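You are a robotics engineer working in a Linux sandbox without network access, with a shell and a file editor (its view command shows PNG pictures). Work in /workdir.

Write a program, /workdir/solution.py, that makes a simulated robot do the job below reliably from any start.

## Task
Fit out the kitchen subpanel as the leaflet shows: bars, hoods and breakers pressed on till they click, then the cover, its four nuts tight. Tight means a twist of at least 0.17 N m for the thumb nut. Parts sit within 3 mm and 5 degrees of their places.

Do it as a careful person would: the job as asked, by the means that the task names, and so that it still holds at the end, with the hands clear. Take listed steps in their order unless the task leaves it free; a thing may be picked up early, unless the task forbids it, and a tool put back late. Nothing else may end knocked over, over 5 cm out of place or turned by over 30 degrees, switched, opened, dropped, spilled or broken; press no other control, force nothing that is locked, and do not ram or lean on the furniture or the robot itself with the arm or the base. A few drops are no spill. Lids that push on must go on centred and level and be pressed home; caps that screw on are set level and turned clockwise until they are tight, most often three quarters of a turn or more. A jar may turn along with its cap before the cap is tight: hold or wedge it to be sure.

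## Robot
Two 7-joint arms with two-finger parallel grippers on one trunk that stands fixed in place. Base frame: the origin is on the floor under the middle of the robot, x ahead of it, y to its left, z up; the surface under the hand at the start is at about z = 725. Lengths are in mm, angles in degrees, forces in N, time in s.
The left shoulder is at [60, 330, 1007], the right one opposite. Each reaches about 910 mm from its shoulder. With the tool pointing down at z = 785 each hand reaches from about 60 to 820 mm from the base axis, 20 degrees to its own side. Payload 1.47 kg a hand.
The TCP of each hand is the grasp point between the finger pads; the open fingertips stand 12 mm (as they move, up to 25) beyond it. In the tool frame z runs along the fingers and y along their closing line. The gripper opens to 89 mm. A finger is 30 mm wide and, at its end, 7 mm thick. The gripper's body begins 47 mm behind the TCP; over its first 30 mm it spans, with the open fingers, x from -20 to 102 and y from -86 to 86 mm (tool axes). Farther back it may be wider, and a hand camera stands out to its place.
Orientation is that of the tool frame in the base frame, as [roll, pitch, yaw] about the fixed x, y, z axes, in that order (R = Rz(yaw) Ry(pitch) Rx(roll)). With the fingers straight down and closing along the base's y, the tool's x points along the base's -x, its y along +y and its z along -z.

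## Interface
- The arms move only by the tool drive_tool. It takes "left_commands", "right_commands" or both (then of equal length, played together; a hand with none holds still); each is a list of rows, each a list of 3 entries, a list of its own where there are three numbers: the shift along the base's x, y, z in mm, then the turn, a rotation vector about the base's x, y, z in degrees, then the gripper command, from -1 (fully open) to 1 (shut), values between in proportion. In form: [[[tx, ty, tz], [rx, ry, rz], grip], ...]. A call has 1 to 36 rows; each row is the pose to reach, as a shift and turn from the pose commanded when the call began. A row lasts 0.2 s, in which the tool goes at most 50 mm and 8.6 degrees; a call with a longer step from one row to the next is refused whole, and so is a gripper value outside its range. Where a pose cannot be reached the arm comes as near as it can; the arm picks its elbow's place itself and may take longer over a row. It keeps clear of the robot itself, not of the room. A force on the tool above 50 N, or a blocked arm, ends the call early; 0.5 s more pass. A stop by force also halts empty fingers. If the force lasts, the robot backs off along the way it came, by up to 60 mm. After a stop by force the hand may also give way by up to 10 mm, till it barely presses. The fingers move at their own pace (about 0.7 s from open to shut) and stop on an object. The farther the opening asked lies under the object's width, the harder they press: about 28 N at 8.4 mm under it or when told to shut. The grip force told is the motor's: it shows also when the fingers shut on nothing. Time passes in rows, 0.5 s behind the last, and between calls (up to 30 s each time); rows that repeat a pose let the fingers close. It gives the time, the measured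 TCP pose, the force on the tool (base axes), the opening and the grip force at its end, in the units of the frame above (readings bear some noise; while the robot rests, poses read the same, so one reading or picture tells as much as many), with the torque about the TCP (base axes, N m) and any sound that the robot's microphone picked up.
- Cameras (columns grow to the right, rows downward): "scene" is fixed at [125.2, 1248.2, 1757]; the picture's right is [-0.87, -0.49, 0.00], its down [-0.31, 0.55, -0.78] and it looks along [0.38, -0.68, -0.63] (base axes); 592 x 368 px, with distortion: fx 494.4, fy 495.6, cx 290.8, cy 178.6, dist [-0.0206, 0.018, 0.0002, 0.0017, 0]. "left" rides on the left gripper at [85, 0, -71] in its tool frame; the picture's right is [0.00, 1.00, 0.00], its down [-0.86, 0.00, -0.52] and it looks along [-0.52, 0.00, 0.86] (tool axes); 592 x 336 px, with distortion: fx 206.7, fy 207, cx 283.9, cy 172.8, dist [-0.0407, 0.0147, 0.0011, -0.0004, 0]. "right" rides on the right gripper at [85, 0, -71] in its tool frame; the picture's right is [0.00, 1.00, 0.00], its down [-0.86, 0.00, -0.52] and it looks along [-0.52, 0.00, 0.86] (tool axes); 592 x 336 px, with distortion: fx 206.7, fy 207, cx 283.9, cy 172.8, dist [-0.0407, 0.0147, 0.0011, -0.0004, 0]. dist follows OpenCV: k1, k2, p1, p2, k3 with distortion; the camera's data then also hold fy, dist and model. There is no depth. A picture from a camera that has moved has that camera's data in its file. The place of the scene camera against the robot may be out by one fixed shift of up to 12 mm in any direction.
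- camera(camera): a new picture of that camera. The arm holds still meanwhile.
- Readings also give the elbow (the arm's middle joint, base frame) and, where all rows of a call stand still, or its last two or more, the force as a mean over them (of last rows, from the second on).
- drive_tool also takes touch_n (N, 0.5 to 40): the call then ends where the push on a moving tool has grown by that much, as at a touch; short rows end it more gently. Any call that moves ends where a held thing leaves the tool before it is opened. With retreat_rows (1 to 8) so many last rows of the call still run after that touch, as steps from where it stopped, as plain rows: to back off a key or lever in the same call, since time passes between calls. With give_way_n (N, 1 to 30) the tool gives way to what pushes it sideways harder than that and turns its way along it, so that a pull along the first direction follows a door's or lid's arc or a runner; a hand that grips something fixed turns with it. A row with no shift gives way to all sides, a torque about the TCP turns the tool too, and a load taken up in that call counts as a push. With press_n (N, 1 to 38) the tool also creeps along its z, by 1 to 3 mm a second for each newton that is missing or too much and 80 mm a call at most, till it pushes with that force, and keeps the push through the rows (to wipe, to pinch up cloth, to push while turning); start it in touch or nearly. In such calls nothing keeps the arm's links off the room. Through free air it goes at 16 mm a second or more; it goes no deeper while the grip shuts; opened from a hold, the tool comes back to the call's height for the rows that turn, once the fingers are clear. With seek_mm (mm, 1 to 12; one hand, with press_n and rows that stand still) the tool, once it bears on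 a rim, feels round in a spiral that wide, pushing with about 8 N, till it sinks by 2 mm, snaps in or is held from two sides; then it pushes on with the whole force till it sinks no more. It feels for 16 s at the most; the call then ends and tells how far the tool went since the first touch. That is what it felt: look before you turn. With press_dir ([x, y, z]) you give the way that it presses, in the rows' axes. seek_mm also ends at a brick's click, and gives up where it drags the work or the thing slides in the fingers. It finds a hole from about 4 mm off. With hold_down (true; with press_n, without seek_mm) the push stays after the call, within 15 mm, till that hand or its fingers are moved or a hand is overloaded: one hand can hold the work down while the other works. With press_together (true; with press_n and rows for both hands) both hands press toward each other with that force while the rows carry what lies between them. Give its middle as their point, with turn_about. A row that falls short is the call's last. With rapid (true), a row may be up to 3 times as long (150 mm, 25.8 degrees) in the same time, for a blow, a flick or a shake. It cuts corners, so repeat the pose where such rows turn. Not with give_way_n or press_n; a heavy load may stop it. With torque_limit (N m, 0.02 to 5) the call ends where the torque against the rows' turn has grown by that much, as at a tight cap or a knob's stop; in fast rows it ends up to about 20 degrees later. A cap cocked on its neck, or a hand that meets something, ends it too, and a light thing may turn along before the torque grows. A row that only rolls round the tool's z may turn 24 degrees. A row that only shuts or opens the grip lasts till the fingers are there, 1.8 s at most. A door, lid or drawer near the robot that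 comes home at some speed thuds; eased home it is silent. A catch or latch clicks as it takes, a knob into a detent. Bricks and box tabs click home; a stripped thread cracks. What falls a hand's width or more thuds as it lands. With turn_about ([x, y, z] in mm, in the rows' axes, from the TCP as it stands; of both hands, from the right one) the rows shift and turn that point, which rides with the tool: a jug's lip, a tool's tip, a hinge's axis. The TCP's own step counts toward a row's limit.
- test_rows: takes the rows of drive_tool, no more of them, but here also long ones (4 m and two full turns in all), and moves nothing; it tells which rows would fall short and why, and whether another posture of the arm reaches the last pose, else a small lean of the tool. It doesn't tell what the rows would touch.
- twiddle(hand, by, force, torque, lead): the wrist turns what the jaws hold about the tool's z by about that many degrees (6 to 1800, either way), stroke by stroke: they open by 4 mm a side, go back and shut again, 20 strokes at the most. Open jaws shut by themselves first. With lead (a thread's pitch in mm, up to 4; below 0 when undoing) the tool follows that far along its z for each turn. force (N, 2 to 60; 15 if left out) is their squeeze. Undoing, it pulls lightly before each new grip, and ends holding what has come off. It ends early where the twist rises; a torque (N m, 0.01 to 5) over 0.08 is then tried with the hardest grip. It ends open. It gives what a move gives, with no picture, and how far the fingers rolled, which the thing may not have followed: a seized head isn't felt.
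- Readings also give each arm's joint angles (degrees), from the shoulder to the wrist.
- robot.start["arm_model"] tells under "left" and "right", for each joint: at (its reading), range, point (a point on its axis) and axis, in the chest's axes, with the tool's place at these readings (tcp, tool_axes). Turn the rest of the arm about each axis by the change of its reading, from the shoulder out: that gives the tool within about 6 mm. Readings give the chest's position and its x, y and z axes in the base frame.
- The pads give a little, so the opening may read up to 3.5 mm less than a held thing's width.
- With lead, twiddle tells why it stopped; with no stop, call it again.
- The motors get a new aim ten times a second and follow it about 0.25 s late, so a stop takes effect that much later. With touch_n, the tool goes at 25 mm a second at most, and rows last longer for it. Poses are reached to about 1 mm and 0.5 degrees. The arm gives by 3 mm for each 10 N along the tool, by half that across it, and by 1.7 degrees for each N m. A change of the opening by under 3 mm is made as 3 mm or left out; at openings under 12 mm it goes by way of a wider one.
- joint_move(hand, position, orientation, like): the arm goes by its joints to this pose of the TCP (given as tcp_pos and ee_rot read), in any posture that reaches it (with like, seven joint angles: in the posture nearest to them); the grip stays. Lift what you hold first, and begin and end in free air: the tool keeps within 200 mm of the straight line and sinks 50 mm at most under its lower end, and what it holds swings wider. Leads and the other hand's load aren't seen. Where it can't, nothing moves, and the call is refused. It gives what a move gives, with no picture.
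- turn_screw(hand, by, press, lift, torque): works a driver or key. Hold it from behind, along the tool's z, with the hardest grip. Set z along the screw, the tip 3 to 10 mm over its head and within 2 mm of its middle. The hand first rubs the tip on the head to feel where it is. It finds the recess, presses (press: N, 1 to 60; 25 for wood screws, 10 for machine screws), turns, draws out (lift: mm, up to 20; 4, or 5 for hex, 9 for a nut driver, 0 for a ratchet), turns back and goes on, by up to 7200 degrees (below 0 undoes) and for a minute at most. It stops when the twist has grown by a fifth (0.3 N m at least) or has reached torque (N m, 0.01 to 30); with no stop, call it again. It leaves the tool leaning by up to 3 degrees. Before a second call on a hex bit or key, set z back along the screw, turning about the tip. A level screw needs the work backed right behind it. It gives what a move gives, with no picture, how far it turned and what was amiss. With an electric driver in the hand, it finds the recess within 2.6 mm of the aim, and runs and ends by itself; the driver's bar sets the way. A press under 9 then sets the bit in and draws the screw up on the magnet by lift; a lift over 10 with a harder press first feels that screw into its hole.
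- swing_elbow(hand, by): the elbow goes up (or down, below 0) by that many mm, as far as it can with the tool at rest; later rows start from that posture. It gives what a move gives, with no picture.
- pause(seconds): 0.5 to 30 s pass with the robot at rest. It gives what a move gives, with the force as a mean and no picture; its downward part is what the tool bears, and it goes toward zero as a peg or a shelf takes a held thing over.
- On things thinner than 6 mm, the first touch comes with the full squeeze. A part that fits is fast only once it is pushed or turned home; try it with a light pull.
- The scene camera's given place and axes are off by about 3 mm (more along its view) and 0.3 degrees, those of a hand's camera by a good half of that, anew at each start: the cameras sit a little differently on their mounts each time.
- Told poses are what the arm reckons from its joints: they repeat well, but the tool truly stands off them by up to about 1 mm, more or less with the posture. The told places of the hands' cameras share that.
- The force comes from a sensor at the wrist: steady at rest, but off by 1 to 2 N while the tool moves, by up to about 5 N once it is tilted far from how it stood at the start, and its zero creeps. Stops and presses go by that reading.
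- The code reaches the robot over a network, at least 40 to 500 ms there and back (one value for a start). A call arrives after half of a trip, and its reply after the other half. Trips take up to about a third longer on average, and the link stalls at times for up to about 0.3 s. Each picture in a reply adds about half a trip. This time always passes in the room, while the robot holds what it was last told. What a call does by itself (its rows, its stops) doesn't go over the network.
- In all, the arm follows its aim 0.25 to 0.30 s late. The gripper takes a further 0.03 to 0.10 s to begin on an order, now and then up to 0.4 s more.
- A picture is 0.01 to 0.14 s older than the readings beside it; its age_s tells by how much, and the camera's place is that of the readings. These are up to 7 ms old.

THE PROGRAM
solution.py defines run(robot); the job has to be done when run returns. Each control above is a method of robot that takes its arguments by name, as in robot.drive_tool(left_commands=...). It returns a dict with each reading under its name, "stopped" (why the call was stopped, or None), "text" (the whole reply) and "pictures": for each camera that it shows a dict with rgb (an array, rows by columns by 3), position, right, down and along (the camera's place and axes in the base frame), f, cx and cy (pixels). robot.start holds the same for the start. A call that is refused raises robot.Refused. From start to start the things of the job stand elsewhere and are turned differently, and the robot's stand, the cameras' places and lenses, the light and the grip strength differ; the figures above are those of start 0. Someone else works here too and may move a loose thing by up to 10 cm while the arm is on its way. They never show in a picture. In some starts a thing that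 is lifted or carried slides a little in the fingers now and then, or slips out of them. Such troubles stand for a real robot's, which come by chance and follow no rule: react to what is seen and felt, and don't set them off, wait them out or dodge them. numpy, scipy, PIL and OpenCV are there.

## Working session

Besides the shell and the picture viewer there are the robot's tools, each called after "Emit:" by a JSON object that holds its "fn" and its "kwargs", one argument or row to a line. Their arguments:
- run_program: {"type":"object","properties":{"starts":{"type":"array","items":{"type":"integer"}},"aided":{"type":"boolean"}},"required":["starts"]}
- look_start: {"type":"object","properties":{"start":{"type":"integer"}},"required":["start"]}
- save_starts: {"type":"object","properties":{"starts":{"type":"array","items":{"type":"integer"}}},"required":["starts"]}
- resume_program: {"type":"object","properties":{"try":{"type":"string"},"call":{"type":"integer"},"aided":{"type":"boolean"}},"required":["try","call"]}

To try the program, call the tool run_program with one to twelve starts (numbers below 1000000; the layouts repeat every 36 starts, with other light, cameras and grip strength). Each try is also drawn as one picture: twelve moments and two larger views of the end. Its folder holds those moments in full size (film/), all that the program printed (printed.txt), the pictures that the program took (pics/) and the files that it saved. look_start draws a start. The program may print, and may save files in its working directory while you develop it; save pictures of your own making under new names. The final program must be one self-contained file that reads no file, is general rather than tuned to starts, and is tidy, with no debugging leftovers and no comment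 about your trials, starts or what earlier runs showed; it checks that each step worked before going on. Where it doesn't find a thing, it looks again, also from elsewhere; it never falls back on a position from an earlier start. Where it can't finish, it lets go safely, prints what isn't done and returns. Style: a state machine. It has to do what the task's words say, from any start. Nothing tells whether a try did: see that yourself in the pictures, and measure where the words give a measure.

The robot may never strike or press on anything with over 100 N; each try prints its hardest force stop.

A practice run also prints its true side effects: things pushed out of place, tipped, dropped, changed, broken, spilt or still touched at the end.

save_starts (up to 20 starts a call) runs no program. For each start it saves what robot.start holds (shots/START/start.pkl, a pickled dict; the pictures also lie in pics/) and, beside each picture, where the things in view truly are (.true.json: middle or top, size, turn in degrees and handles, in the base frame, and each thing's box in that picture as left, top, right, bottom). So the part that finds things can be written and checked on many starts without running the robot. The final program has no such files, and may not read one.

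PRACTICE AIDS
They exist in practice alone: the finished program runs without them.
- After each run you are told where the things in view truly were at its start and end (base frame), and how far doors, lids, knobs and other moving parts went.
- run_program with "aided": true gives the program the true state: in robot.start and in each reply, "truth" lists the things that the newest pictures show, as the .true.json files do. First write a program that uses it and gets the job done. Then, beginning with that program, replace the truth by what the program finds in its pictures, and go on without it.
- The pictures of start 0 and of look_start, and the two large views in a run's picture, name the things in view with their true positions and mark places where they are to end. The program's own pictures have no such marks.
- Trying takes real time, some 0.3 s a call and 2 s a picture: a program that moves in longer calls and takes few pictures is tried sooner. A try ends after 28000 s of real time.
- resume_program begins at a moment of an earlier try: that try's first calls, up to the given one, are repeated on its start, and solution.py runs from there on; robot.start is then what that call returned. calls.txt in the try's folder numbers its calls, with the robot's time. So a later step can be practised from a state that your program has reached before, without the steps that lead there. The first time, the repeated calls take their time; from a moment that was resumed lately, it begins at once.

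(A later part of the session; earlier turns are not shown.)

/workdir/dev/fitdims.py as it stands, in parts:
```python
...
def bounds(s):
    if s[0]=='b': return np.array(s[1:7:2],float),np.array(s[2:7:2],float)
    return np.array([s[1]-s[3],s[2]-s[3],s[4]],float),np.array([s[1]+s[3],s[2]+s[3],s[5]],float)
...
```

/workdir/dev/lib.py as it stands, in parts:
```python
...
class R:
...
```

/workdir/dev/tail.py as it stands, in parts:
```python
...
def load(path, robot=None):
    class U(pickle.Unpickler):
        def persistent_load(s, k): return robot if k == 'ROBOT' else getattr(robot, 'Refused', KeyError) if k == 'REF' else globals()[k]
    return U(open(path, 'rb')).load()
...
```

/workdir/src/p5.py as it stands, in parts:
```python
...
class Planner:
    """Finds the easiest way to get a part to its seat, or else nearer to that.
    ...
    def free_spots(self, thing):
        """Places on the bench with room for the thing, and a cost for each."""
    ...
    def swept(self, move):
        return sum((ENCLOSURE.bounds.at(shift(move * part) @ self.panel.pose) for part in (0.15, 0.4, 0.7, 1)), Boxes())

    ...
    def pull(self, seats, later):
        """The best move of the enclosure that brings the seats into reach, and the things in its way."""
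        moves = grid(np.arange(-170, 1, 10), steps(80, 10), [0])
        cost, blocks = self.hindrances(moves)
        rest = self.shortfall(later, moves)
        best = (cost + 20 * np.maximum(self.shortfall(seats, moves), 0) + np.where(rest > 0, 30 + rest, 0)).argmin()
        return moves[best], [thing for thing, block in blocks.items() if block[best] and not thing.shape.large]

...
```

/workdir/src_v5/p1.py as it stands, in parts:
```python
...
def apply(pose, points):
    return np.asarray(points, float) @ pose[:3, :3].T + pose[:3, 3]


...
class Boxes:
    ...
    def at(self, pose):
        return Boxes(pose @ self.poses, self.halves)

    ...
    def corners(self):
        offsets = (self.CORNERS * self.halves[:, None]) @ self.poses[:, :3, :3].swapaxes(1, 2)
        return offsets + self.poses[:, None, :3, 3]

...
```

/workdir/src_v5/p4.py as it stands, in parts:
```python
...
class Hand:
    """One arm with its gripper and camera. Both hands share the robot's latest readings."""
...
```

```bash
cd /workdir && cat src/p4.py
```

```text
# ---------------------------------------------------------------- the hands

CARRY_HEIGHT = BENCH + 96
PLAY = 12


class Setback(Exception):
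    """A step did not work: the hands withdraw and the bench is surveyed anew."""


def upright_tool(at, camera_side=0.0, lean=0.0):
    """The tool pointing down with its camera toward a heading, and leaning toward the camera."""
    return shift(at) @ spin(camera_side) @ frame((180, 0, 0)) @ frame((0, lean, 0))


def subdivided(poses, step=40.0, turn=7.5):
    """Poses along a path, after its first, that are no farther apart than a step and a turn."""
    poses = np.asarray(poses)
    turns = turn_of(poses[1:] @ inverse(poses[:-1]))
    shifts = np.diff(poses[:, :3, 3], axis=0)
    lengths = np.maximum(norm(shifts, axis=1) / step, norm(turns, axis=1) / turn) + 1e-6
    marks = np.append(0, lengths.cumsum())
    along = np.interp(np.linspace(0, marks[-1], int(marks[-1]) + 2)[1:], marks, np.arange(len(marks)))
    index = np.minimum(along.astype(int), len(turns) - 1)
    part = (along - index)[:, None]
    result = frame(turns[index] * part) @ poses[index]
    result[:, :3, 3] = poses[index, :3, 3] + shifts[index] * part
    return result


class Hand:
    """One arm with its gripper and camera. Both hands share the robot's latest readings."""

    def __init__(self, robot, name, readings):
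        self.robot, self.name, self.readings = robot, name, readings
        self.side = 1 if name == "left" else -1
        self.shoulder = np.add(readings["chest position"], (60, self.side * 330, 0))
        self.home = upright_tool((400, 40 + self.side * 540, 940))
        self.other = self.load = self.grasp = self.wood = None
        self.command, self.clicks, self.offset = -1.0, 0, np.zeros(3)

    def reading(self, name):
        return np.array(self.readings[f"{self.name}_{name}"], float)

    @property
    def pose(self):
        pose = shift(self.reading("tcp_pos"))
        pose[:3, :3] = Rotation.from_euler("xyz", self.reading("ee_rot"), degrees=True).as_matrix()
        return pose

    @property
    def body(self):
        """The boxes of the hand and its load, in the tool frame."""
        load = self.load.shape.boxes.at(inverse(self.grasp.pose)) if self.load else Boxes()
        return gripper(self.reading("opening")) + load

    def call(self, control, **arguments):
        reply = getattr(self.robot, control)(**arguments)
        self.readings.update(reply)
        heard = str(reply.get("heard"))
        self.clicks += heard.count("snap") + heard.count("click") - heard.count("pop")
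        if self.load:
            self.load.pose = self.pose @ inverse(self.grasp.pose)
        return reply

    def hold(self, thing, grasp):
        self.load, self.grasp = thing, grasp
        thing.pose = self.pose @ inverse(grasp.pose)

    def holds(self, width):
        return -4.5 < self.reading("opening") - width < 3

    # The arm is reckoned as lying in the plane of its shoulder and the tool's axis.

    def outward(self, at, axis):
        line = at - self.shoulder
        return line - (line * axis).sum(-1, keepdims=True) * axis

    def roll(self, tools):
        outward = self.outward(tools[..., :3, 3], tools[..., :3, 2])
        return -heading(np.einsum("...i,...ij->...j", outward, tools[..., :3, :3]))

    def strain(self, tools):
        """How awkward the tool's poses are for the arm; infinite out of reach."""
        at, axis = tools[..., :3, 3], tools[..., :3, 2]
        across, along = norm(self.outward(at, axis), axis=-1), ((at - self.shoulder) * axis).sum(-1)
        wrist, roll, tilt = np.hypot(across - 76, along - 247), np.abs(self.roll(tools)), tilt_of(tools)
        strain = 3 * ramp(wrist, 590, 636) ** 2 + 3 * ramp(wrist, 360, 260) ** 2 + 3 * ramp(across, 330, 170)
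        strain += roll / 200 + 3 * ramp(roll + tilt / 2, 110, 165) + (tilt / 30) ** 2
        fine = (wrist < 636) & (wrist > 260) & (across > 170) & (roll + tilt / 2 < 165) & (tilt < 62)
        return np.where(fine, strain, np.inf)

    def between(self, start, goal):
        """Poses from one to the other, along which the wrist stays within its range."""
        part = np.linspace(0, 1, 25)[:, None]
        at, axis = ((1 - part) * start[:3, k] + part * goal[:3, k] for k in (3, 2))
        first = self.roll(start)
        if abs(first) > 140 and np.allclose(start, self.pose):
            wrist = -self.side * self.reading("joint angles")[6]
            first = wrist + wrap(first - wrist)
        axis = unit(axis)
        return from_axes(unit(self.outward(at, axis)), axis, at) @ spin(np.linspace(first, self.roll(goal), 25))

    def route(self, start, goal, obstacles):
        """A path that rises over the things on the bench and keeps off the obstacles, as a list of legs."""
        body, middle = self.body, (start[:3, 3] + goal[:3, 3]) / 2
        needed = min(15, body.gap([start, goal], obstacles).min() - 1)
        for detour in (None, (500, middle[1], middle[2]), (470, self.side * 330, 900)):
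            stops = [start, goal]
            if detour is not None:
                stops[1:1] = [self.moved(start, detour), self.moved(goal, detour)]
            path = np.concatenate([self.between(first, second) for first, second in zip(stops, stops[1:])])
            path = raised(path, np.maximum(CARRY_HEIGHT - body.lowest(path), 0))
            if body.gap(path, obstacles).min() > needed:
                legs = [[start, path[0]], path, [path[-1], goal]]
                return [leg for leg in legs if not np.allclose(leg[0], leg[-1], atol=1e-3) or leg is path]
        raise Setback(f"no free way for the {self.name} hand")

    def moved(self, tool, at):
        """The tool at another place, with the same roll and lean."""
        return from_axes(unit(self.outward(np.array(at), tool[:3, 2])), tool[:3, 2], at) @ spin(self.roll(tool))

    def rows(self, start, poses):
        rows, last = [], np.zeros(3)
        for pose, turn in zip(poses, turn_of(poses @ inverse(start))):
            last = min(turn, turn - 360 * unit(turn), key=lambda vector: norm(vector - last))
            rows.append([(pose[:3, 3] - start[:3, 3]).tolist(), last.tolist(), self.command])
        return {f"{self.name}_commands": rows}

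    def can_reach(self, *goals):
        """Whether the robot says that the tool can go to these poses, one after the other."""
        stops = [self.pose, *goals]
        path = np.concatenate([self.between(first, second)[3::3] for first, second in zip(stops, stops[1:])])
        return f"{self.name} hand would fall short" not in self.robot.test_rows(**self.rows(stops[0], path))

    def drive(self, poses, **options):
        """Follows the poses; tells why it was stopped, if it was."""
        start = self.pose
        for first in range(0, len(poses), 36):
            stopped = self.call("drive_tool", **self.rows(start, poses[first:first + 36]), **options)["stopped"]
            if self.load and "left the tool" in str(stopped):
                raise Setback(f"the {self.load.shape.name} slipped out")
            if stopped:
                return stopped
            start = poses[first:first + 36][-1]
        return None

    def follow(self, legs, step=40.0):
        """Moves through free air, with a rest at each corner and a short last step, on which the arm lands precisely."""
        goal = legs[-1][-1]
        poses = np.concatenate([[self.pose]] + [np.concatenate([subdivided(leg, step), leg[-1:]]) for leg in legs])[:-1]
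        stopped = self.drive(np.concatenate([poses[1:-1], subdivided(poses[-2:], 6, 1.5)[-2:]]))
        if stopped:
            raise Setback(stopped)
        self.check_arrival(goal, 15)

    def check_arrival(self, goal, slack):
        if norm(self.pose[:3, 3] - goal[:3, 3]) > slack or norm(turn_of(self.pose @ inverse(goal))) > 5:
            raise Setback(f"the {self.name} hand fell short")

    def unwind(self):
        """Takes the hand home by the arm's joints, into the plainest posture, if there is a way."""
        at = self.home[:3, 3]
        like = [-self.side * heading(at - self.shoulder), -15, 0, 130, 0, 60, -self.side * float(self.roll(self.home))]
        angles = Rotation.from_matrix(self.home[:3, :3]).as_euler("xyz", degrees=True)
        with suppress(self.robot.Refused):
            self.call("joint_move", hand=self.name, position=at.tolist(), orientation=angles.tolist(), like=like)

    def move(self, goal):
        self.follow([[self.pose, goal]], 25.0)

    def feel(self, *path, force=4.0):
        """Moves slowly along the path, up to a touch; tells whether there was one."""
        touched = bool(self.drive(subdivided([self.pose, *path], 4.8), touch_n=force))
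        if not touched:
            self.check_arrival(path[-1], 5)
        return touched

    def stay(self, rows=1, **options):
        return self.drive(np.tile(self.pose, (rows, 1, 1)), **options)

    def aim_fingers(self, opening):
        """Sets the opening that the fingers take on during the next move."""
        self.command = float(np.clip(1 - 2 * opening / FULLY_OPEN, -1, 1))

    def set_fingers(self, opening):
        self.aim_fingers(opening)
        self.stay()

    def let_go(self, play=PLAY):
        width, self.load = self.grasp.width, None
        self.set_fingers(width + play)

    def bear(self, force, rows=5, **options):
        """Presses straight down with a force, giving way sideways."""
        return self.stay(rows, press_n=force, press_dir=[0, 0, -1], **(options or {"give_way_n": 1}))

    def sinks(self, force):
        """Bears down for a moment; tells whether the tool has got any deeper."""
        before = self.pose[2, 3]
        self.bear(force)
        return self.pose[2, 3] < before - 3

    def press(self, force, clicks):
        """Presses down until there have been that many clicks or up to the force, and eases off again."""
        for target in (12, 22, 30, 38):
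            if self.clicks < clicks:
                self.bear(min(force, target))
        for _ in range(5):
            push = self.reading("contact_force")[2]
            if self.clicks >= clicks or push > force - 3:
                break
            self.drive(np.tile(raised(self.pose, -0.2 * (force - push) - 0.6), (2, 1, 1)))
        self.ease()

    def ease(self):
        """Lets a push on the work die away, slowly enough to give way sideways."""
        for target in np.arange(min(self.reading("contact_force")[2] - 9, 38), 3, -9):
            self.bear(float(target), 2)
        self.bear(1.5, 4)

    def picture(self):
        return self.call("camera", camera=self.name)["pictures"][self.name]

    def view(self, picture, tool, hands):
        distance = (np.abs((inverse(hands.poses) @ np.append(picture["position"], 1))[:, :3]) - hands.halves).max(1)
        hands = Boxes(hands.poses[distance > 12], hands.halves[distance > 12])
        return View(picture, tool[:3, :3] @ self.offset, hands, self.wood)

    def shoot(self):
        """A picture, with the tool's pose and the boxes of both hands at that moment."""
        picture = self.picture()
        return picture, self.pose, sum((gripper(hand.reading("opening")).at(hand.pose) for hand in (self, self.other)), Boxes())

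    def look(self):
        return self.view(*self.shoot())
```

```bash
cd /workdir && cat src/p1.py && sed -n 1,110p src/p2.py
```

```text
"""Fits out the kitchen subpanel as its leaflet shows.

Both hand cameras survey the bench and every thing is matched with a model of its shape. A state
machine then works through the leaflet: bars, hoods, breakers, cover, nuts. Parts that lie on their
side are righted by passing them from hand to hand, and the enclosure is pulled nearer where a seat
is out of reach. Lengths are in mm, angles in degrees, forces in N; poses are 4 x 4 matrices.
"""
import itertools
from contextlib import suppress
from dataclasses import dataclass, replace
from functools import cached_property

import cv2
import numpy as np
from scipy.spatial.transform import Rotation

BENCH = 725.0
WORK_AREA = np.array([[380.0, -520.0], [960.0, 880.0]])
HANDS = ("left", "right")
FULLY_OPEN = 88.8
CAMERA = np.array([85.0, 0, -71, 1])
X, Y, Z = np.eye(3)
inverse = np.linalg.inv
norm = np.linalg.norm


# ---------------------------------------------------------------- geometry

def frame(turn=(0, 0, 0), at=(0, 0, 0)):
    """Poses from rotation vectors and positions; both may be stacks."""
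    turn, at = np.broadcast_arrays(np.asarray(turn, float), np.asarray(at, float))
    pose = np.tile(np.eye(4), turn.shape[:-1] + (1, 1))
    matrices = Rotation.from_rotvec(turn.reshape(-1, 3).copy(), degrees=True).as_matrix()
    pose[..., :3, :3] = matrices.reshape(turn.shape + (3,))
    pose[..., :3, 3] = at
    return pose


def shift(at):
    return frame(at=at)


def raised(pose, height):
    return shift(np.multiply.outer(height, Z)) @ pose


def backed(tool, distance):
    return tool @ shift(np.multiply.outer(distance, -Z))


def spin(angle):
    return frame(np.multiply.outer(angle, Z))


def from_axes(x, z, at):
    pose = shift(at)
    pose[..., :3, :3] = np.stack(np.broadcast_arrays(x, np.cross(z, x), z), -1)
    return pose


def apply(pose, points):
    return np.asarray(points, float) @ pose[:3, :3].T + pose[:3, 3]


def turn_of(pose):
    return Rotation.from_matrix(pose[..., :3, :3]).as_rotvec(degrees=True)


def tilt_of(tool):
    """How far a tool leans from pointing straight down."""
    return np.degrees(np.arccos(np.clip(-tool[..., 2, 2], -1, 1)))


def unit(vector):
    return vector / np.maximum(norm(vector, axis=-1, keepdims=True), 1e-9)


def heading(vector):
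    return np.degrees(np.arctan2(vector[..., 1], vector[..., 0]))


def wrap(angle):
    return (angle + 180) % 360 - 180


def ramp(value, zero, one):
    return np.clip((value - zero) / (one - zero), 0, 1)


def grid(*ranges):
    return np.stack(np.meshgrid(*ranges, indexing="ij"), -1).reshape(-1, len(ranges)).astype(float)


def steps(reach, step):
    return np.arange(-(reach // step), reach // step + 1) * step


class Boxes:
    """A set of oriented boxes, for collisions and lines of sight."""

    CORNERS = grid((-1, 1), (-1, 1), (-1, 1))

    def __init__(self, poses=(), halves=()):
        self.poses = np.reshape(poses, (-1, 4, 4))
        self.halves = np.reshape(halves, (-1, 3))

    @classmethod
    def spanning(cls, spans):
        spans = np.array(spans, float)
        return cls(shift(spans.mean(2)), np.ptp(spans, axis=2) / 2)

    def __add__(self, other):
        return Boxes(np.concatenate([self.poses, other.poses]), np.concatenate([self.halves, other.halves]))

    def at(self, pose):
        return Boxes(pose @ self.poses, self.halves)

    def grown(self, margin):
        return Boxes(self.poses, np.maximum(self.halves + margin, 0))

    def corners(self):
        offsets = (self.CORNERS * self.halves[:, None]) @ self.poses[:, :3, :3].swapaxes(1, 2)
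        return offsets + self.poses[:, None, :3, 3]

    def lowest(self, poses):
        """Height of the lowest corner for each of the poses."""
        return (poses[..., 2, :3] @ self.corners().reshape(-1, 3).T).min(-1) + poses[..., 2, 3]

    def hide(self, eye, points):
        """Which of the points lie behind a box, seen from the eye."""
        local = inverse(self.poses).astype(np.float32)
        start = local[:, :3, :3] @ points.T.astype(np.float32) + local[:, :3, 3:]
        ray = (local[:, :3, :3] @ eye + local[:, :3, 3]).astype(np.float32)[..., None] - start
        ray[ray == 0] = 1e-6
        half = self.halves.astype(np.float32)[..., None]
        first, second = (-half - start) / ray, (half - start) / ray
        enter, leave = np.minimum(first, second).max(1), np.maximum(first, second).min(1)
        return ((leave > enter) & (leave > 0) & (enter < 1)).any(0)

    def gap(self, poses, other, enough=25.0, hopeless=-np.inf):
        """Distance to the other boxes for each of the poses, by separating axes; negative in a collision.

        Beyond the last two bounds it is not worked out exactly.
        """
        poses = np.reshape(poses, (-1, 4, 4))
        result = np.full(len(poses), float(enough))
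        into = inverse(other.poses)
        for box, half in zip(self.poses, self.halves):
            index = np.flatnonzero(result > hopeless)
            placed = poses[index] @ box
            centres = np.einsum("bij,nj->nbi", into[:, :3], placed[:, :, 3])
            n, b = np.nonzero((np.abs(centres) - other.halves).max(2) < norm(half) + enough)
            axes = (into[b, :3, :3] @ placed[n, :3, :3]).swapaxes(1, 2)
            fixed = np.broadcast_to(np.eye(3), axes.shape)
            lines = np.concatenate([axes, fixed, np.cross(axes[:, :, None], fixed[:, None]).reshape(-1, 9, 3)], 1)
            apart = (np.abs(lines @ centres[n, b, :, None]) - np.abs(lines) @ other.halves[b, :, None])[..., 0]
            apart -= np.abs(lines @ axes.swapaxes(1, 2)) @ half
            length = norm(lines, axis=2)
            np.minimum.at(result, index[n], np.where(length > 0.05, apart / (length + 1e-9), -np.inf).max(1))
        return result


def fingertip(opening):
    """How far the fingertips stand beyond the TCP."""
    return np.sqrt(55 ** 2 - (opening / 2 - 9) ** 2) - 30


def gripper(opening, wide=None):
    """The hand's boxes in the tool frame; with `wide`, all that it sweeps as it opens that far."""
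    wide = opening if wide is None else min(wide, FULLY_OPEN)
    inner, outer, tip, back = opening / 2, wide / 2, fingertip(opening), fingertip(wide)
    spans = [((-26, 26), (-50, 50), (-85, -47)), ((-38, 38), (-51, 51), (-150, -85)),
             ((-57, -38), (-22, 22), (-133, -84)), ((70, 106), (-16, 16), (-97, -59)),
             ((30, 80), (-8, 8), (-128, -82)), ((-50, 50), (-50, 50), (-200, -150)),
             ((-100, 100), (-100, 100), (-300, -205))]
    for side in (1, -1):
        spans += [((-15, 15), (side * inner, side * (outer + 7.5)), (back - 40, tip)),
                  ((-12, 12), (side * (inner + 7), side * (outer + 13)), (back - 40, tip - 11)),
                  ((-18, 18), (side * (inner + 2), side * (outer + 22)), (-50, tip - 37)),
                  ((-12, 12), (side * (inner + 2), side * min(outer + 43, 87)), (-85, tip - 54))]
    return Boxes.spanning(spans[::-1])


# ---------------------------------------------------------------- the things of the job

COLOURS = ("black", "grey", "dull", "metal", "green", "yellow", "brass", "blue", "red", "wood")
UPRIGHT, UPSIDE_DOWN = (0, 0, 0), (180, 0, 0)
X_DOWN, X_UP, Y_UP, Y_DOWN = (0, 90, 0), (0, -90, 0), (90, 0, 0), (-90, 0, 0)


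@dataclass
class Solid:
    """A box or an upright cylinder. `edges` tells which of its edges show well: all, upper, top or none."""
    x: tuple
    y: tuple
    z: tuple
    colour: str = None
    edges: str = "all"
    weight: float = 1.0
    round: bool = False

    @property
    def span(self):
        return np.sort(np.array([self.x, self.y, self.z], float))

    @property
    def flat(self):
        return np.ptp(self.z) < 0.5

    def holds(self, points):
        low, high = self.span.T
        inside = ((points > low) & (points < high)).all(1)
        if self.round:
            inside &= norm(points[:, :2] - (low + high)[:2] / 2, axis=1) < (high - low)[0] / 2
        return inside


@dataclass
class Pinch:
    """Two faces to hold a thing by: their axis, their places on it, and points to aim the fingertips at.

    lean: how far the hand may lean while it fits the thing, if the pinch serves for that.
    """
    axis: int
    span: tuple
    aims: list
    lean: float = -1


@dataclass
class Grasp:
    """The tool's pose in a thing's frame, and the thing's width between the fingers."""
    pose: np.ndarray
    width: float
    cost: float = 0.0
    fits: bool = False


def about(middle, half):
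    return middle - half, middle + half


def peg(x, y, radius, z, colour=None, edges="top", weight=1.0):
    return Solid(about(x, radius), about(y, radius), z, colour, edges, weight, True)


def cells(low, high, step):
    count = max(1, round((high - low) / step))
    return low + (np.arange(count) + 0.5) * (high - low) / count


class Shape:
    """A model of solids with its origin in the middle of its foot.

    rests: the turns in which it can lie; symmetry: how often it repeats round its z; colour: its main
    colour; push: the height at which fingertips press it home, and their opening; match: the share
    of its area that has to show the right colour.
    """

    DIRECTIONS = np.stack([np.cos(2.39996 * np.arange(120)), np.sin(2.39996 * np.arange(120)), np.zeros(120)], 1)
    DIRECTIONS[:, 2] = np.tan(np.arcsin(cells(-1, 1, 2 / 120)))
    DIRECTIONS /= norm(DIRECTIONS, axis=1)[:, None]

    def __init__(self, name, colour, solids, step, rests=(UPRIGHT,), symmetry=1, pinches=(), push=None, match=0.65):
        self.name, self.colour, self.solids, self.step = name, colour, solids, step
        self.symmetry, self.pinches, self.push, self.match = symmetry, pinches, push, match
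        bodies = [solid for solid in solids if not solid.flat]
        self.boxes = Boxes.spanning([solid.span for solid in bodies])
        self.tints = [COLOURS.index(solid.colour or "metal") for solid in bodies]
        slimming = [np.ptp(solid.x) * 0.11 * solid.round * (X + Y) + 0.15 for solid in bodies]
        self.cores = self.boxes.grown(-np.array(slimming))
        spans = np.array([solid.span for solid in solids if solid.colour])
        self.bounds = Boxes.spanning([np.stack([spans[..., 0].min(0), spans[..., 1].max(0)], 1)])
        self.middle = self.bounds.poses[0, :3, 3]
        self.radius = norm(self.bounds.halves)
        self.small, self.large = self.radius < 30, self.radius > 100
        self.rests = frame(rests) @ shift(-self.middle)
        self.rests[:, 2, 3] += BENCH - Boxes.spanning(spans).lowest(self.rests)
        self.turns = spin(np.arange(symmetry) * 360 / symmetry)

    def holds(self, points):
        return np.any([solid.holds(points) for solid in self.solids], 0)

    def settled(self, pose):
        """The pose with the shape resting on the bench."""
        rests = (self.rests[:, None] @ self.turns).reshape(-1, 4, 4)
        rest = rests[(rests[:, 2, :3] @ pose[2, :3]).argmax()]
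        turn = pose @ inverse(rest)
        angle = heading(turn[:2, 0] + turn[1::-1, 1] * (1, -1))
        return frame(angle * Z, apply(pose, self.middle) * (X + Y)) @ rest

    def joined(self, part, at):
        """This shape with a part fitted at a place."""
```

```bash
cd /workdir && grep -n "IN_REACH" src/*.py && sed -n '/def spots/,/^def align/p' src/p3.py && sed -n '/^def detect/,/^class Backdrop/p' src/p3.py && cat dev/z4.py dev/lib.py dev/sim.py
```

```text
src/p3.py:5:IN_REACH = np.hypot(CELLS[..., 0] - 60, np.abs(CELLS[..., 1]) - 330) < 900
src/p3.py:210:        fits = self.plan_view(shape.colour, min(2 * shape.bounds.halves.min(), 25)) * self.on_bench * (IN_REACH | shape.large)
    def spots(self, shape, count):
        """Places on the bench where the shape's main colour gathers."""
        fits = self.plan_view(shape.colour, min(2 * shape.bounds.halves.min(), 25)) * self.on_bench * (IN_REACH | shape.large)
        blur = shape.radius / 3 / CELL
        fits = cv2.GaussianBlur(fits, (0, 0), blur) - cv2.GaussianBlur(fits, (0, 0), 4 * blur) * (not shape.large)
        spots = []
        while len(spots) < count and fits.max() > 0.02:
            spots.append(CELLS.reshape(-1, 3)[fits.argmax()])
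            fits[norm(CELLS - spots[-1], axis=2) < max(shape.radius * 0.8, 20)] = 0
        return spots


def align(model, pose, views, blockers, spread, axes=np.eye(3), tries=None):
def detect(missing, known, views):
    """Gives a pose to those of the missing things that the views show beside the known ones."""
    large = sorted((thing for thing in missing if thing.shape.large), key=lambda thing: -thing.shape.match)
    for group in [[thing] for thing in large] + [[thing for thing in missing if thing not in large]]:
        for _ in range(5):
            wanted = [thing for thing in group if thing.pose is None]
            matcher, candidates = Matcher(views, boxes_of(known + missing)), []
            for shape in dict.fromkeys(thing.shape for thing in wanted):
                alike = sum(thing.shape.colour == shape.colour for thing in wanted)
                found = [matcher.recognise(shape, spot) for spot in matcher.spots(shape, alike + 3)]
                candidates += [(merit, shape, pose) for merit, pose in found if merit]
            taken, waiting = [], set()
            for _, shape, pose in sorted(candidates, key=lambda entry: -entry[0]):
                open_ones = [thing for thing in wanted if thing.shape is shape and thing.pose is None]
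                if not open_ones or shape in waiting:
                    continue
                gap = shape.boxes.gap(pose, boxes_of(taken))[0]
                if gap > 8 and shape.boxes.gap(pose, boxes_of(known + missing))[0] > -8:
                    open_ones[0].pose = pose
                    taken.append(open_ones[0])
                elif -12 < gap <= 8:
                    waiting.add(shape)
            if not taken:
                break


class Backdrop:
exec(open('/workdir/dev/lib.py').read())
Hand.can_reach=lambda s,*g:True
for run,n in (('028_start2',None),('028_start6',None)):
    f=sorted(glob.glob(f'/workdir/runs/{run}/j*_choose.pkl'))
    for g in f:
        job=load(g,R())[0]; job.hands[0].readings.update(R.start)
        if any(t.astray and t.shape is COVER for t in job.loose): break
    print(g,job.area)
    for keep in (True,False):
        if not keep: job.loose=[t for t in job.loose if t.shape in (COVER,NUT)]
        t0=time.time(); p=Planner(job).next_move(job.steps); print(p and describe(p),round(time.time()-t0))
import sys,glob,pickle,time
exec(''.join(open(f'/workdir/src/p{k}.py').read() for k in range(1,7))+open('/workdir/dev/tail.py').read())
class R:
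    Refused=KeyError
    start={'chest position':[0,0,1007.],'left_tcp_pos':[400,580,940],'right_tcp_pos':[400,-500,940],'left_ee_rot':[180,0,0],'right_ee_rot':[180,0,0],'left_opening':50,'right_opening':50}
    def test_rows(s,**k): return {}
Job.park=lambda s,h:None
def state(run,n):
    job,name=load(sorted(glob.glob(f'/workdir/runs/{run}/j{n:04d}_*.pkl'))[0],R()); job.hands[0].readings.update(R.start); return job
def shot(run,n):
    d=load(f'/workdir/runs/{run}/s{n:04d}.pkl',R()); h=Hand(R(),d['hand'],R.start); h.offset,h.wood=d['offset'],d['wood']; d['view']=h.view(*d['shot']); d['tool']=d['shot'][1]; return d
def gam(v): return (255*(np.clip(v.rgb,0,255)[...,::-1]/255)**.7).astype(np.uint8)
def crop(v,c,n=70,z=3,im=None):
    return cv2.resize(cv2.getRectSubPix(gam(v),(n,n),tuple(map(float,v.project(np.array(c,float))))),None,fx=z,fy=z,interpolation=cv2.INTER_CUBIC)
"""Offline dry run of the planner on detected layouts: moves are taken as done."""
import sys,pickle,time
exec(''.join(open(f'/workdir/src/p{k}.py').read() for k in range(1,7))+open('/workdir/dev/tail.py').read())
class R:
    Refused=KeyError
    start={'chest position':[0,0,1007.],'left_tcp_pos':[400,580,940],'right_tcp_pos':[400,-500,940],'left_ee_rot':[180,0,0],'right_ee_rot':[180,0,0],'left_opening':50,'right_opening':50}
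    def test_rows(s,**k): return {}
def layout(s,job):
    for t,(n,P) in zip(job.things,pickle.load(open(f'/workdir/lay/{s}.pkl','rb'))): t.pose=P
V='-v' in sys.argv
if __name__=='__main__':
  for s in [int(a) for a in sys.argv[1:] if a.isdigit()]:
    job=Job(R()); layout(s,job); t0=time.time(); out=[]
    c=boxes_of([job.panel,*job.loose]).corners().reshape(-1,3)[:,:2]; job.area=np.array([c.min(0),c.max(0)])
    while job.steps:
        try: st=job.choose()
        except Setback as e: out.append(f'FAIL {e}'); break
        if st not in (job.pick,job.fish): out.append('GIVEUP'); break
        p=job.plan
        if V: print(describe(p))
        n=p.thing.shape.name; n=''.join(w[0] for w in n.split()).upper()
        if p.seat:
            out.append(f"{n}{'' if p.site is None else '>'}{p.hand.name[0]}{p.cost:.0f}")
            job.loose.remove(p.thing); job.panel.shape=job.panel.shape.joined(p.thing.shape,p.seat); job.steps[0].remove((p.thing.shape,p.seat)); job.steps=[x for x in job.steps if x]; job.plans=0
        else:
            out.append(f"[{'' if p.grasp.width else 'DRAG'}{n.lower()}{p.hand.name[0]}{p.cost:.0f}{(p.goal-p.pose)[:2,3].round() if p.thing is job.panel else ''}]"); p.thing.pose=p.goal; out[-1]+="F"*(st==job.fish); [setattr(t,"astray",False) for t in job.loose if st==job.fish]
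    print(s,f'{time.time()-t0:.0f}s',' '.join(out),flush=True)
```

```bash
cd /workdir && cp -r src src_v6 && grep -E "^(PLAN|!!|   stray)" runs/029_start48/log.txt | cut -c1-220 | head -60; ls runs/029_start48 | grep -E "^j" | head -80 | tr '\n' ' '; cat dev/tail.py
```

```text
PLAN ground bar left cost 5.0 w72 at [515.5 240.4 749.3] tilt 15 up [0. 0. 1.] -> None [464.5 340.6 749.3] tilt 15 up [0. 0. 1.]
PLAN enclosure right cost 0.6 w3 at [560.1 117.7 796.5] tilt 0 up [0. 0. 1.] -> None [540.1 117.7 796.5] tilt 0 up [0. 0. 1.]
PLAN nut left cost 4.8 w24 at [476.2  49.4 753.9] tilt 0 up [0. 0. 1.] -> None [ 503.4 -125.2  753.9] tilt 0 up [0. 0. 1.]
PLAN ground bar left cost 6.2 w18 at [465.8 336.2 757. ] tilt 0 up [0. 0. 1.] -> (65, 53, 34) [701.9  51.7 791. ] tilt 0 up [0. 0. 1.]
PLAN enclosure right cost 0.6 w3 at [543.8 115.4 796.5] tilt 0 up [0. 0. 1.] -> None [563.8 115.4 796.5] tilt 0 up [0. 0. 1.]
PLAN neutral bar right cost 34.0 w16 at [518.8 -34.1 756.5] tilt 30 up [0. 1. 0.] -> None [448.6 303.5 756.6] tilt 30 up [0. 1. 0.]
!! Setback in put_down: the neutral bar slipped out
PLAN neutral bar right cost 14.4 w22 at [493.3  30.4 755. ] tilt 0 up [ 0. -1.  0.] -> HO [515.8 102.  864.7] g2 [-12.   0.  32.] (-55, 53, 34) [713.8 186.4 791. ] tilt 0 up [0. 0. 1.]
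!! Setback in pick: the fingers missed the neutral bar
PLAN nut left cost 4.0 w24 at [445.5 177.8 753.9] tilt 0 up [0. 0. 1.] -> None [483.4 314.8 753.9] tilt 0 up [0. 0. 1.]
PLAN neutral bar left cost 28.5 w20 at [492.8 151.4 761.7] tilt 21 up [0. 1. 0.] -> None [735.1 599.  761.7] tilt 21 up [0. 1. 0.]
PLAN neutral bar left cost 26.9 w16 at [729.1 605.1 762.7] tilt 15 up [0. 1. 0.] -> None [730.  624.8 762.7] tilt 15 up [0. 1. 0.]
PLAN neutral bar left cost 24.9 w20 at [732.4 626.7 759.1] tilt 15 up [0. 1. 0.] -> None [732.4 626.2 759.1] tilt 15 up [0. 1. 0.]
PLAN neutral bar left cost 25.0 w20 at [732.8 625.9 759.1] tilt 15 up [0. 1. 0.] -> None [731.5 609.5 759.1] tilt 15 up [0. 1. 0.]
PLAN neutral bar left cost 56.7 w22 at [737.5 602.8 758.1] tilt 15 up [0. 1. 0.] -> None [752.8 565.9 758.1] tilt 15 up [0. 1. 0.]
PLAN neutral bar left cost 26.7 w36 at [723.4 556.  755.1] tilt 15 up [0. 1. 0.] -> None [715.1 600.1 755.1] tilt 15 up [0. 1. 0.]
PLAN neutral bar left cost 54.2 w22 at [745.5 618.6 758.1] tilt 15 up [0. 1. 0.] -> None [752.8 565.9 758.1] tilt 15 up [0. 1. 0.]
PLAN neutral bar left cost 27.7 w20 at [748.7 572.7 761.8] tilt 21 up [0. 1. 0.] -> None [727.9 632.  761.8] tilt 21 up [0. 1. 0.]
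PLAN neutral bar left cost 53.9 w22 at [732.6 626.7 758.1] tilt 15 up [0. 1. 0.] -> None [752.8 565.9 758.1] tilt 15 up [0. 1. 0.]
PLAN neutral bar left cost 58.2 w22 at [746.  562.3 759.1] tilt 30 up [0. 1. 0.] -> None [745.8 541.8 759.1] tilt 30 up [0. 1. 0.]
PLAN neutral bar left cost 26.3 w20 at [748.2 552.1 761.8] tilt 21 up [0. 1. 0.] -> None [727.8 632.1 761.8] tilt 21 up [0. 1. 0.]
PLAN neutral bar left cost 53.9 w22 at [733.1 628.1 758.1] tilt 15 up [0. 1. 0.] -> None [752.8 565.9 758.1] tilt 15 up [0. 1. 0.]
PLAN neutral bar left cost 58.2 w22 at [747.  562.4 759.1] tilt 30 up [0. 1. 0.] -> None [745.8 541.8 759.1] tilt 30 up [0. 1. 0.]
PLAN neutral bar left cost 27.3 w20 at [731.8 541.3 759.1] tilt 15 up [0. 1. 0.] -> None [718.5 588.5 759.1] tilt 15 up [0. 1. 0.]
PLAN neutral bar left cost 54.2 w22 at [735.1 604.5 758.1] tilt 15 up [0. 1. 0.] -> None [752.8 565.9 758.1] tilt 15 up [0. 1. 0.]
!! Setback in put_down: the neutral bar slipped out
PLAN neutral bar left cost 53.9 w22 at [717.  613.6 758.1] tilt 15 up [0. 1. 0.] -> None [752.8 565.9 758.1] tilt 15 up [0. 1. 0.]
PLAN neutral bar left cost 27.7 w20 at [725.  558.9 759.1] tilt 15 up [0. 1. 0.] -> None [714.9 602.5 759.1] tilt 15 up [0. 1. 0.]
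PLAN neutral bar left cost 54.6 w22 at [736.1 622.2 758.1] tilt 15 up [0. 1. 0.] -> None [752.8 565.9 758.1] tilt 15 up [0. 1. 0.]
PLAN neutral bar left cost 58.2 w22 at [746.3 562.4 759.1] tilt 30 up [0. 1. 0.] -> None [745.8 541.8 759.1] tilt 30 up [0. 1. 0.]
PLAN neutral bar left cost 28.1 w36 at [724.1 536.6 755.6] tilt 15 up [0. 1. 0.] -> None [715.1 599.9 755.6] tilt 15 up [0. 1. 0.]
PLAN neutral bar left cost 54.2 w22 at [746.4 616.8 758.1] tilt 15 up [0. 1. 0.] -> None [752.8 565.9 758.1] tilt 15 up [0. 1. 0.]
!! Not done: neutral bar, hood, hood, double breaker, ground fault breaker, ground fault breaker, single breaker, single breaker, single breaker, single breaker, cover, nut, nut, nut, nut
j0000_survey.pkl j0024_choose.pkl j0027_pick.pkl j0032_put_down.pkl j0037_choose.pkl j0039_pick.pkl j0043_pull.pkl j0048_choose.pkl j0050_pick.pkl j0055_put_down.pkl j0060_choose.pkl j0063_pick.pkl j0068_insert.pkl j0074_press.pkl j0080_leave.pkl j0082_choose.pkl j0084_pick.pkl j0088_pull.pkl j0093_choose.pkl j0095_fish.pkl j0099_put_down.pkl j0100_recover.pkl j0102_survey.pkl j0126_choose.pkl j0130_pick.pkl j0135_recover.pkl j0136_survey.pkl j0160_choose.pkl j0163_pick.pkl j0168_put_down.pkl j0173_choose.pkl j0175_fish.pkl j0179_put_down.pkl j0183_choose.pkl j0183_survey.pkl j0207_choose.pkl j0210_fish.pkl j0214_put_down.pkl j0218_choose.pkl j0218_survey.pkl j0242_choose.pkl j0245_fish.pkl j0249_put_down.pkl j0253_choose.pkl j0253_survey.pkl j0277_choose.pkl j0280_fish.pkl j0284_put_down.pkl j0288_choose.pkl j0288_survey.pkl j0312_choose.pkl j0315_pick.pkl j0320_put_down.pkl j0325_choose.pkl j0327_fish.pkl j0331_put_down.pkl j0335_choose.pkl j0335_survey.pkl j0359_choose.pkl j0362_pick.pkl j0367_put_down.pkl j0372_choose.pkl j0374_fish.pkl j0378_put_down.pkl j0382_choose.pkl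 j0382_survey.pkl j0406_choose.pkl j0409_pick.pkl j0414_put_down.pkl j0419_choose.pkl j0421_pick.pkl j0426_put_down.pkl j0431_choose.pkl j0433_fish.pkl j0437_put_down.pkl j0441_choose.pkl j0441_survey.pkl j0465_choose.pkl j0468_pick.pkl j0473_put_down.pkl 

# ================= development only
import pickle, sys, os, time, traceback
np.set_printoptions(precision=1, suppress=True, linewidth=200)
LOG = None
def log(*a):
    print(*a, file=LOG or sys.stdout, flush=True)
class Proxy:
    def __init__(s, robot, n=0): s._r, s.n, s.start, s.Refused, s.last = robot, n, robot.start, robot.Refused, robot.start
    def __getattr__(s, name):
        def f(**kw):
            s.n += 1
            try: r = getattr(s._r, name)(**kw)
            except s.Refused as e: log(s.n, 'REFUSED', name, e); raise
            if name == 'test_rows':
                if 'every row' not in r['text']: log(s.n, 'test', r['text'][:260].replace('\n', ' | '))
                return r
            s.last = r
            if name == 'camera': return r
            h = kw.get('hand') or ('left' if 'left_commands' in kw else 'right'); rows = kw.get(h + '_commands', [])
            opt = {k: v for k, v in kw.items() if not k.endswith('commands') and k not in ('hand', 'press_dir', 'like', 'position', 'orientation')}
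            extra = [l for l in r['text'].split('\n') if not l.startswith(('left', 'right', 'chest', 't:'))]
            log(f"{s.n} t{r['t']:.0f} {h[0]} {name[:5]}{len(rows)}", opt or '', np.array(r[h + '_tcp_pos']), 'F', np.array(r[h + '_contact_force']), 'T', r[h + '_ft_torque'], 'o', r[h + '_opening'], 'q', [int(q) for q in r[h + '_joint angles']], ' | '.join(extra))
            return r
        return f
def _named(): return {k: v for k, v in globals().items() if isinstance(v, (type, Shape)) and (isinstance(v, Shape) or v.__module__ == Job.__module__)}
def dump(obj, path):
    ids = {id(v): k for k, v in _named().items()}
    class P(pickle.Pickler):
        def persistent_id(s, o): return 'ROBOT' if isinstance(o, Proxy) else 'REF' if isinstance(o, type) and o.__name__ == 'Refused' else ids.get(id(o))
    with open(path, 'wb') as f: P(f).dump(obj)
def load(path, robot=None):
    class U(pickle.Unpickler):
        def persistent_load(s, k): return robot if k == 'ROBOT' else getattr(robot, 'Refused', KeyError) if k == 'REF' else globals()[k]
    return U(open(path, 'rb')).load()
_align = align; STATE = {'n': 0, 'quiet': False, 'job': None}
TRUE = {'enclosure': 'subpanel enclosure', 'cover': 'panel cover', 'hood': 'lug hood', 'nut': 'thumb nut'}
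def overlay(view, model, pose, blockers, Zm=2):
    im = cv2.resize((255 * (np.clip(view.rgb, 0, 255)[..., ::-1] / 255) ** .7).astype(np.uint8), None, fx=Zm, fy=Zm, interpolation=cv2.INTER_CUBIC)
    P = apply(pose, model.edges[0]); P = P[view.shows(P)]
    if len(P): P = P[~(blockers + view.hands + model.cores.at(pose)).hide(view.eye, P)]
    for q in view.project(P): cv2.circle(im, tuple(np.round((q * Zm + (Zm - 1) / 2) * 16).astype(int)), 10, (0, 255, 0), -1, cv2.LINE_AA, 4)
    return im
def align(model, pose, views, blockers, spread, axes=np.eye(3), tries=None):
    new, met = _align(model, pose, views, blockers, spread, axes, tries)
    job = STATE['job']
    if job and tries is not None and isinstance(model, Shape) and len(views) == 1:
        robot = job.hands[0].robot; STATE['n'] += 1; c = apply(new, model.middle)
        th = [t for t in robot.last.get('truth') or [] if t['name'] == TRUE.get(model.name, model.name)]
        e = min([c - t['centre'] for t in th], key=norm) if th else ''
        name = f"a{robot.n:04d}_{model.name.split()[0]}"
        log('   align', name, f'met {met:.2f}', 'moved', (c - apply(pose, model.middle)) @ axes, turn_of(new @ inverse(pose)) @ axes, 'err', e if len(e) == 0 or model.name == 'enclosure' else e @ axes, f'yaw {heading(new[:3, 0]):.2f}', (lambda t: (t['yaw'], t['tilt']))(min(th, key=lambda t: norm(c - t['centre']))) if th else '')
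        cv2.imwrite(name + '.jpg', overlay(views[0], model, new, blockers))
    return new, met
_find_stray = find_stray
def find_stray(shape, backdrops, obstacles, misses=()):
    merit, pose = _find_stray(shape, backdrops, obstacles, misses); job = STATE['job']
    if job and pose is not None:
        c = apply(pose, shape.middle); robot = job.hands[0].robot
        th = [t for t in robot.last.get('truth') or [] if t['name'] == TRUE.get(shape.name, shape.name)]
        log('   stray', shape.name, f'merit {merit:.2f}', c, 'err', min([c - t['centre'] for t in th], key=norm) if th else '')
        v = min((b.view for b in backdrops), key=lambda v: norm(v.project(c) - (296, 130)))
        cv2.imwrite(f'f{robot.n:04d}_{shape.name.split()[0]}.jpg', overlay(v, shape, pose, Boxes()))
    return merit, pose
_shoot = Hand.shoot
def shoot(self):
    r = _shoot(self)
    if STATE['job']: dump(dict(shot=r, hand=self.name, offset=self.offset, wood=self.wood, truth=self.robot.last.get('truth'), things=[(t.shape.name, t.pose) for t in STATE['job'].things], steps=STATE['job'].steps), f's{self.robot.n:04d}.pkl')
    return r
Hand.shoot = shoot
def describe(p):
    d = lambda T: f"{T[:3, 3]} tilt {tilt_of(T):.0f}"
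    s = f"PLAN {p.thing.shape.name} {p.hand.name} cost {p.cost:.1f} w{p.grasp.width:.0f} at {d(p.pose @ p.grasp.pose)} up {p.pose[2, :3]} -> "
    if p.site is not None: s += f"HO {p.site[:3, 3]} g2 {p.second.pose[:3, 3]} "
    return s + f"{p.seat} {d(p.goal @ (p.second or p.grasp).pose)} up {p.goal[2, :3]}"
def run(robot):
    global LOG
    LOG = open('log.txt', 'w'); robot = Proxy(robot)
    if RESUME and robot.start.get('t', 0) > 1:
        robot.n = int(RESUME.split('j')[-1][:4]); job, name = load(RESUME, robot); state = getattr(job, name)
        job.hands[0].readings.update({k: v for k, v in robot.start.items()})
    else:
        job = Job(robot); state = job.survey
    STATE['job'] = job; t0 = time.time()
    import io, contextlib
    if 'experiment' in globals(): state = experiment(job, state)
    while state:
        if state.__name__ in STOP(job): break
        for k in ('pictures', 'truth', 'arm_model'): job.hands[0].readings.pop(k, None)
        job.panel.shape.__dict__.pop('skin', None) if job.panel.shape is not ENCLOSURE and False else None
        dump((job, state.__name__), f'j{robot.n:04d}_{state.__name__}.pkl')
        log(f'== {robot.n} {state.__name__} real {time.time() - t0:.0f} cpu {time.process_time():.0f}')
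        out = io.StringIO()
        try:
            with contextlib.redirect_stdout(out): nxt = job.step(state)
        except Exception:
            log(traceback.format_exc()); print(traceback.format_exc()[-700:]); break
        if out.getvalue(): log('!!', out.getvalue().strip()); print(robot.n, out.getvalue().strip()[:150])
        if state == job.choose and nxt in (job.pick, job.fish): log(describe(job.plan))
        if state == job.search: log('strays', [(t.shape.name, (inverse(job.panel.pose) @ t.pose @ shift(t.shape.middle))[:3, 3], t.middle, t.pose[2, :3]) for t in job.loose if t.astray], 'missing', len(job.missing))
        if state == job.survey: log([(t.shape.name[:8], None if t.pose is None else t.middle.round().tolist()) for t in job.things], [h.offset for h in job.hands])
        state = nxt
    print('left:', sum(map(len, job.steps)), 't', robot.last.get('t'), 'real', round(time.time() - t0))
```

```bash
cd /workdir && cat > dev/plot.py <<'EOF'
def plot(job, name, extra=(), spots=None):
    S=1.0; W,H=int(1400*S),int(640*S)
    im=np.full((H,W,3),255,np.uint8)
    px=lambda p:(int((880-p[1])*S),int((980-p[0])*S))
    for h in job.hands:
        cv2.circle(im,px(h.shoulder),int(697*S),(200,200,200),1)
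    lo,hi=job.area; cv2.rectangle(im,px(lo),px(hi),(0,160,0),1)
    if spots is not None:
        for s in spots: cv2.circle(im,px(s),2,(255,120,0),-1)
    def draw(shape,pose,col):
        c=shape.bounds.at(pose).corners()[0][:,:2]
        hull=cv2.convexHull(np.array([px(p) for p in c],np.int32)); cv2.polylines(im,[hull],True,col,1)
        cv2.putText(im,''.join(w[0] for w in shape.name.split()).upper(),px(apply(pose,shape.middle)),0,.4,col,1)
    for t in job.things:
        if t.pose is not None: draw(t.shape,t.pose,(0,0,0))
    for shape,pose in extra: draw(shape,pose,(0,0,255))
    cv2.imwrite(name,im)
EOF
cat > dev/z5.py <<'EOF'
exec(open('/workdir/dev/lib.py').read()+open('/workdir/dev/plot.py').read())
Hand.can_reach=lambda s,*g:True
ims=[]
for n in (93,173,218):
    job=load(f'/workdir/runs/029_start48/j{n:04d}_choose.pkl',R())[0]; job.hands[0].readings.update(R.start)
    bar=[t for t in job.loose if t.shape.name=='neutral bar'][0]
    P=Planner(job); later=[seat for step in job.steps for _,seat in step]; P.lane=P.swept(P.pull(later,later)[0])
    print(n,job.area,bar.middle,bar.shape.bounds.halves,P.pull(later,later)[0])
    plot(job,f'/tmp/p{n}.png',spots=P.free_spots(bar)[0]); ims.append(cv2.imread(f'/tmp/p{n}.png'))
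cv2.imwrite('/tmp/p.png',cv2.resize(np.vstack(ims),None,fx=.75,fy=.75,interpolation=cv2.INTER_AREA))
EOF
export OMP_NUM_THREADS=1 OPENBLAS_NUM_THREADS=1; python3 dev/z5.py
```

```text
93 [[ 417.  -431.6]
 [ 820.7  684.9]] [521.4  20.5 734. ] [[50.   9.  10.5]] [-70.   0.   0.]
173 [[ 417.  -431.6]
 [ 820.7  684.9]] [500.7 159.  734. ] [[50.   9.  10.5]] [-70.   0.   0.]
218 [[ 417.  -431.6]
 [ 820.7  684.9]] [738.7 630.5 734. ] [[50.   9.  10.5]] [-70.   0.   0.]
```

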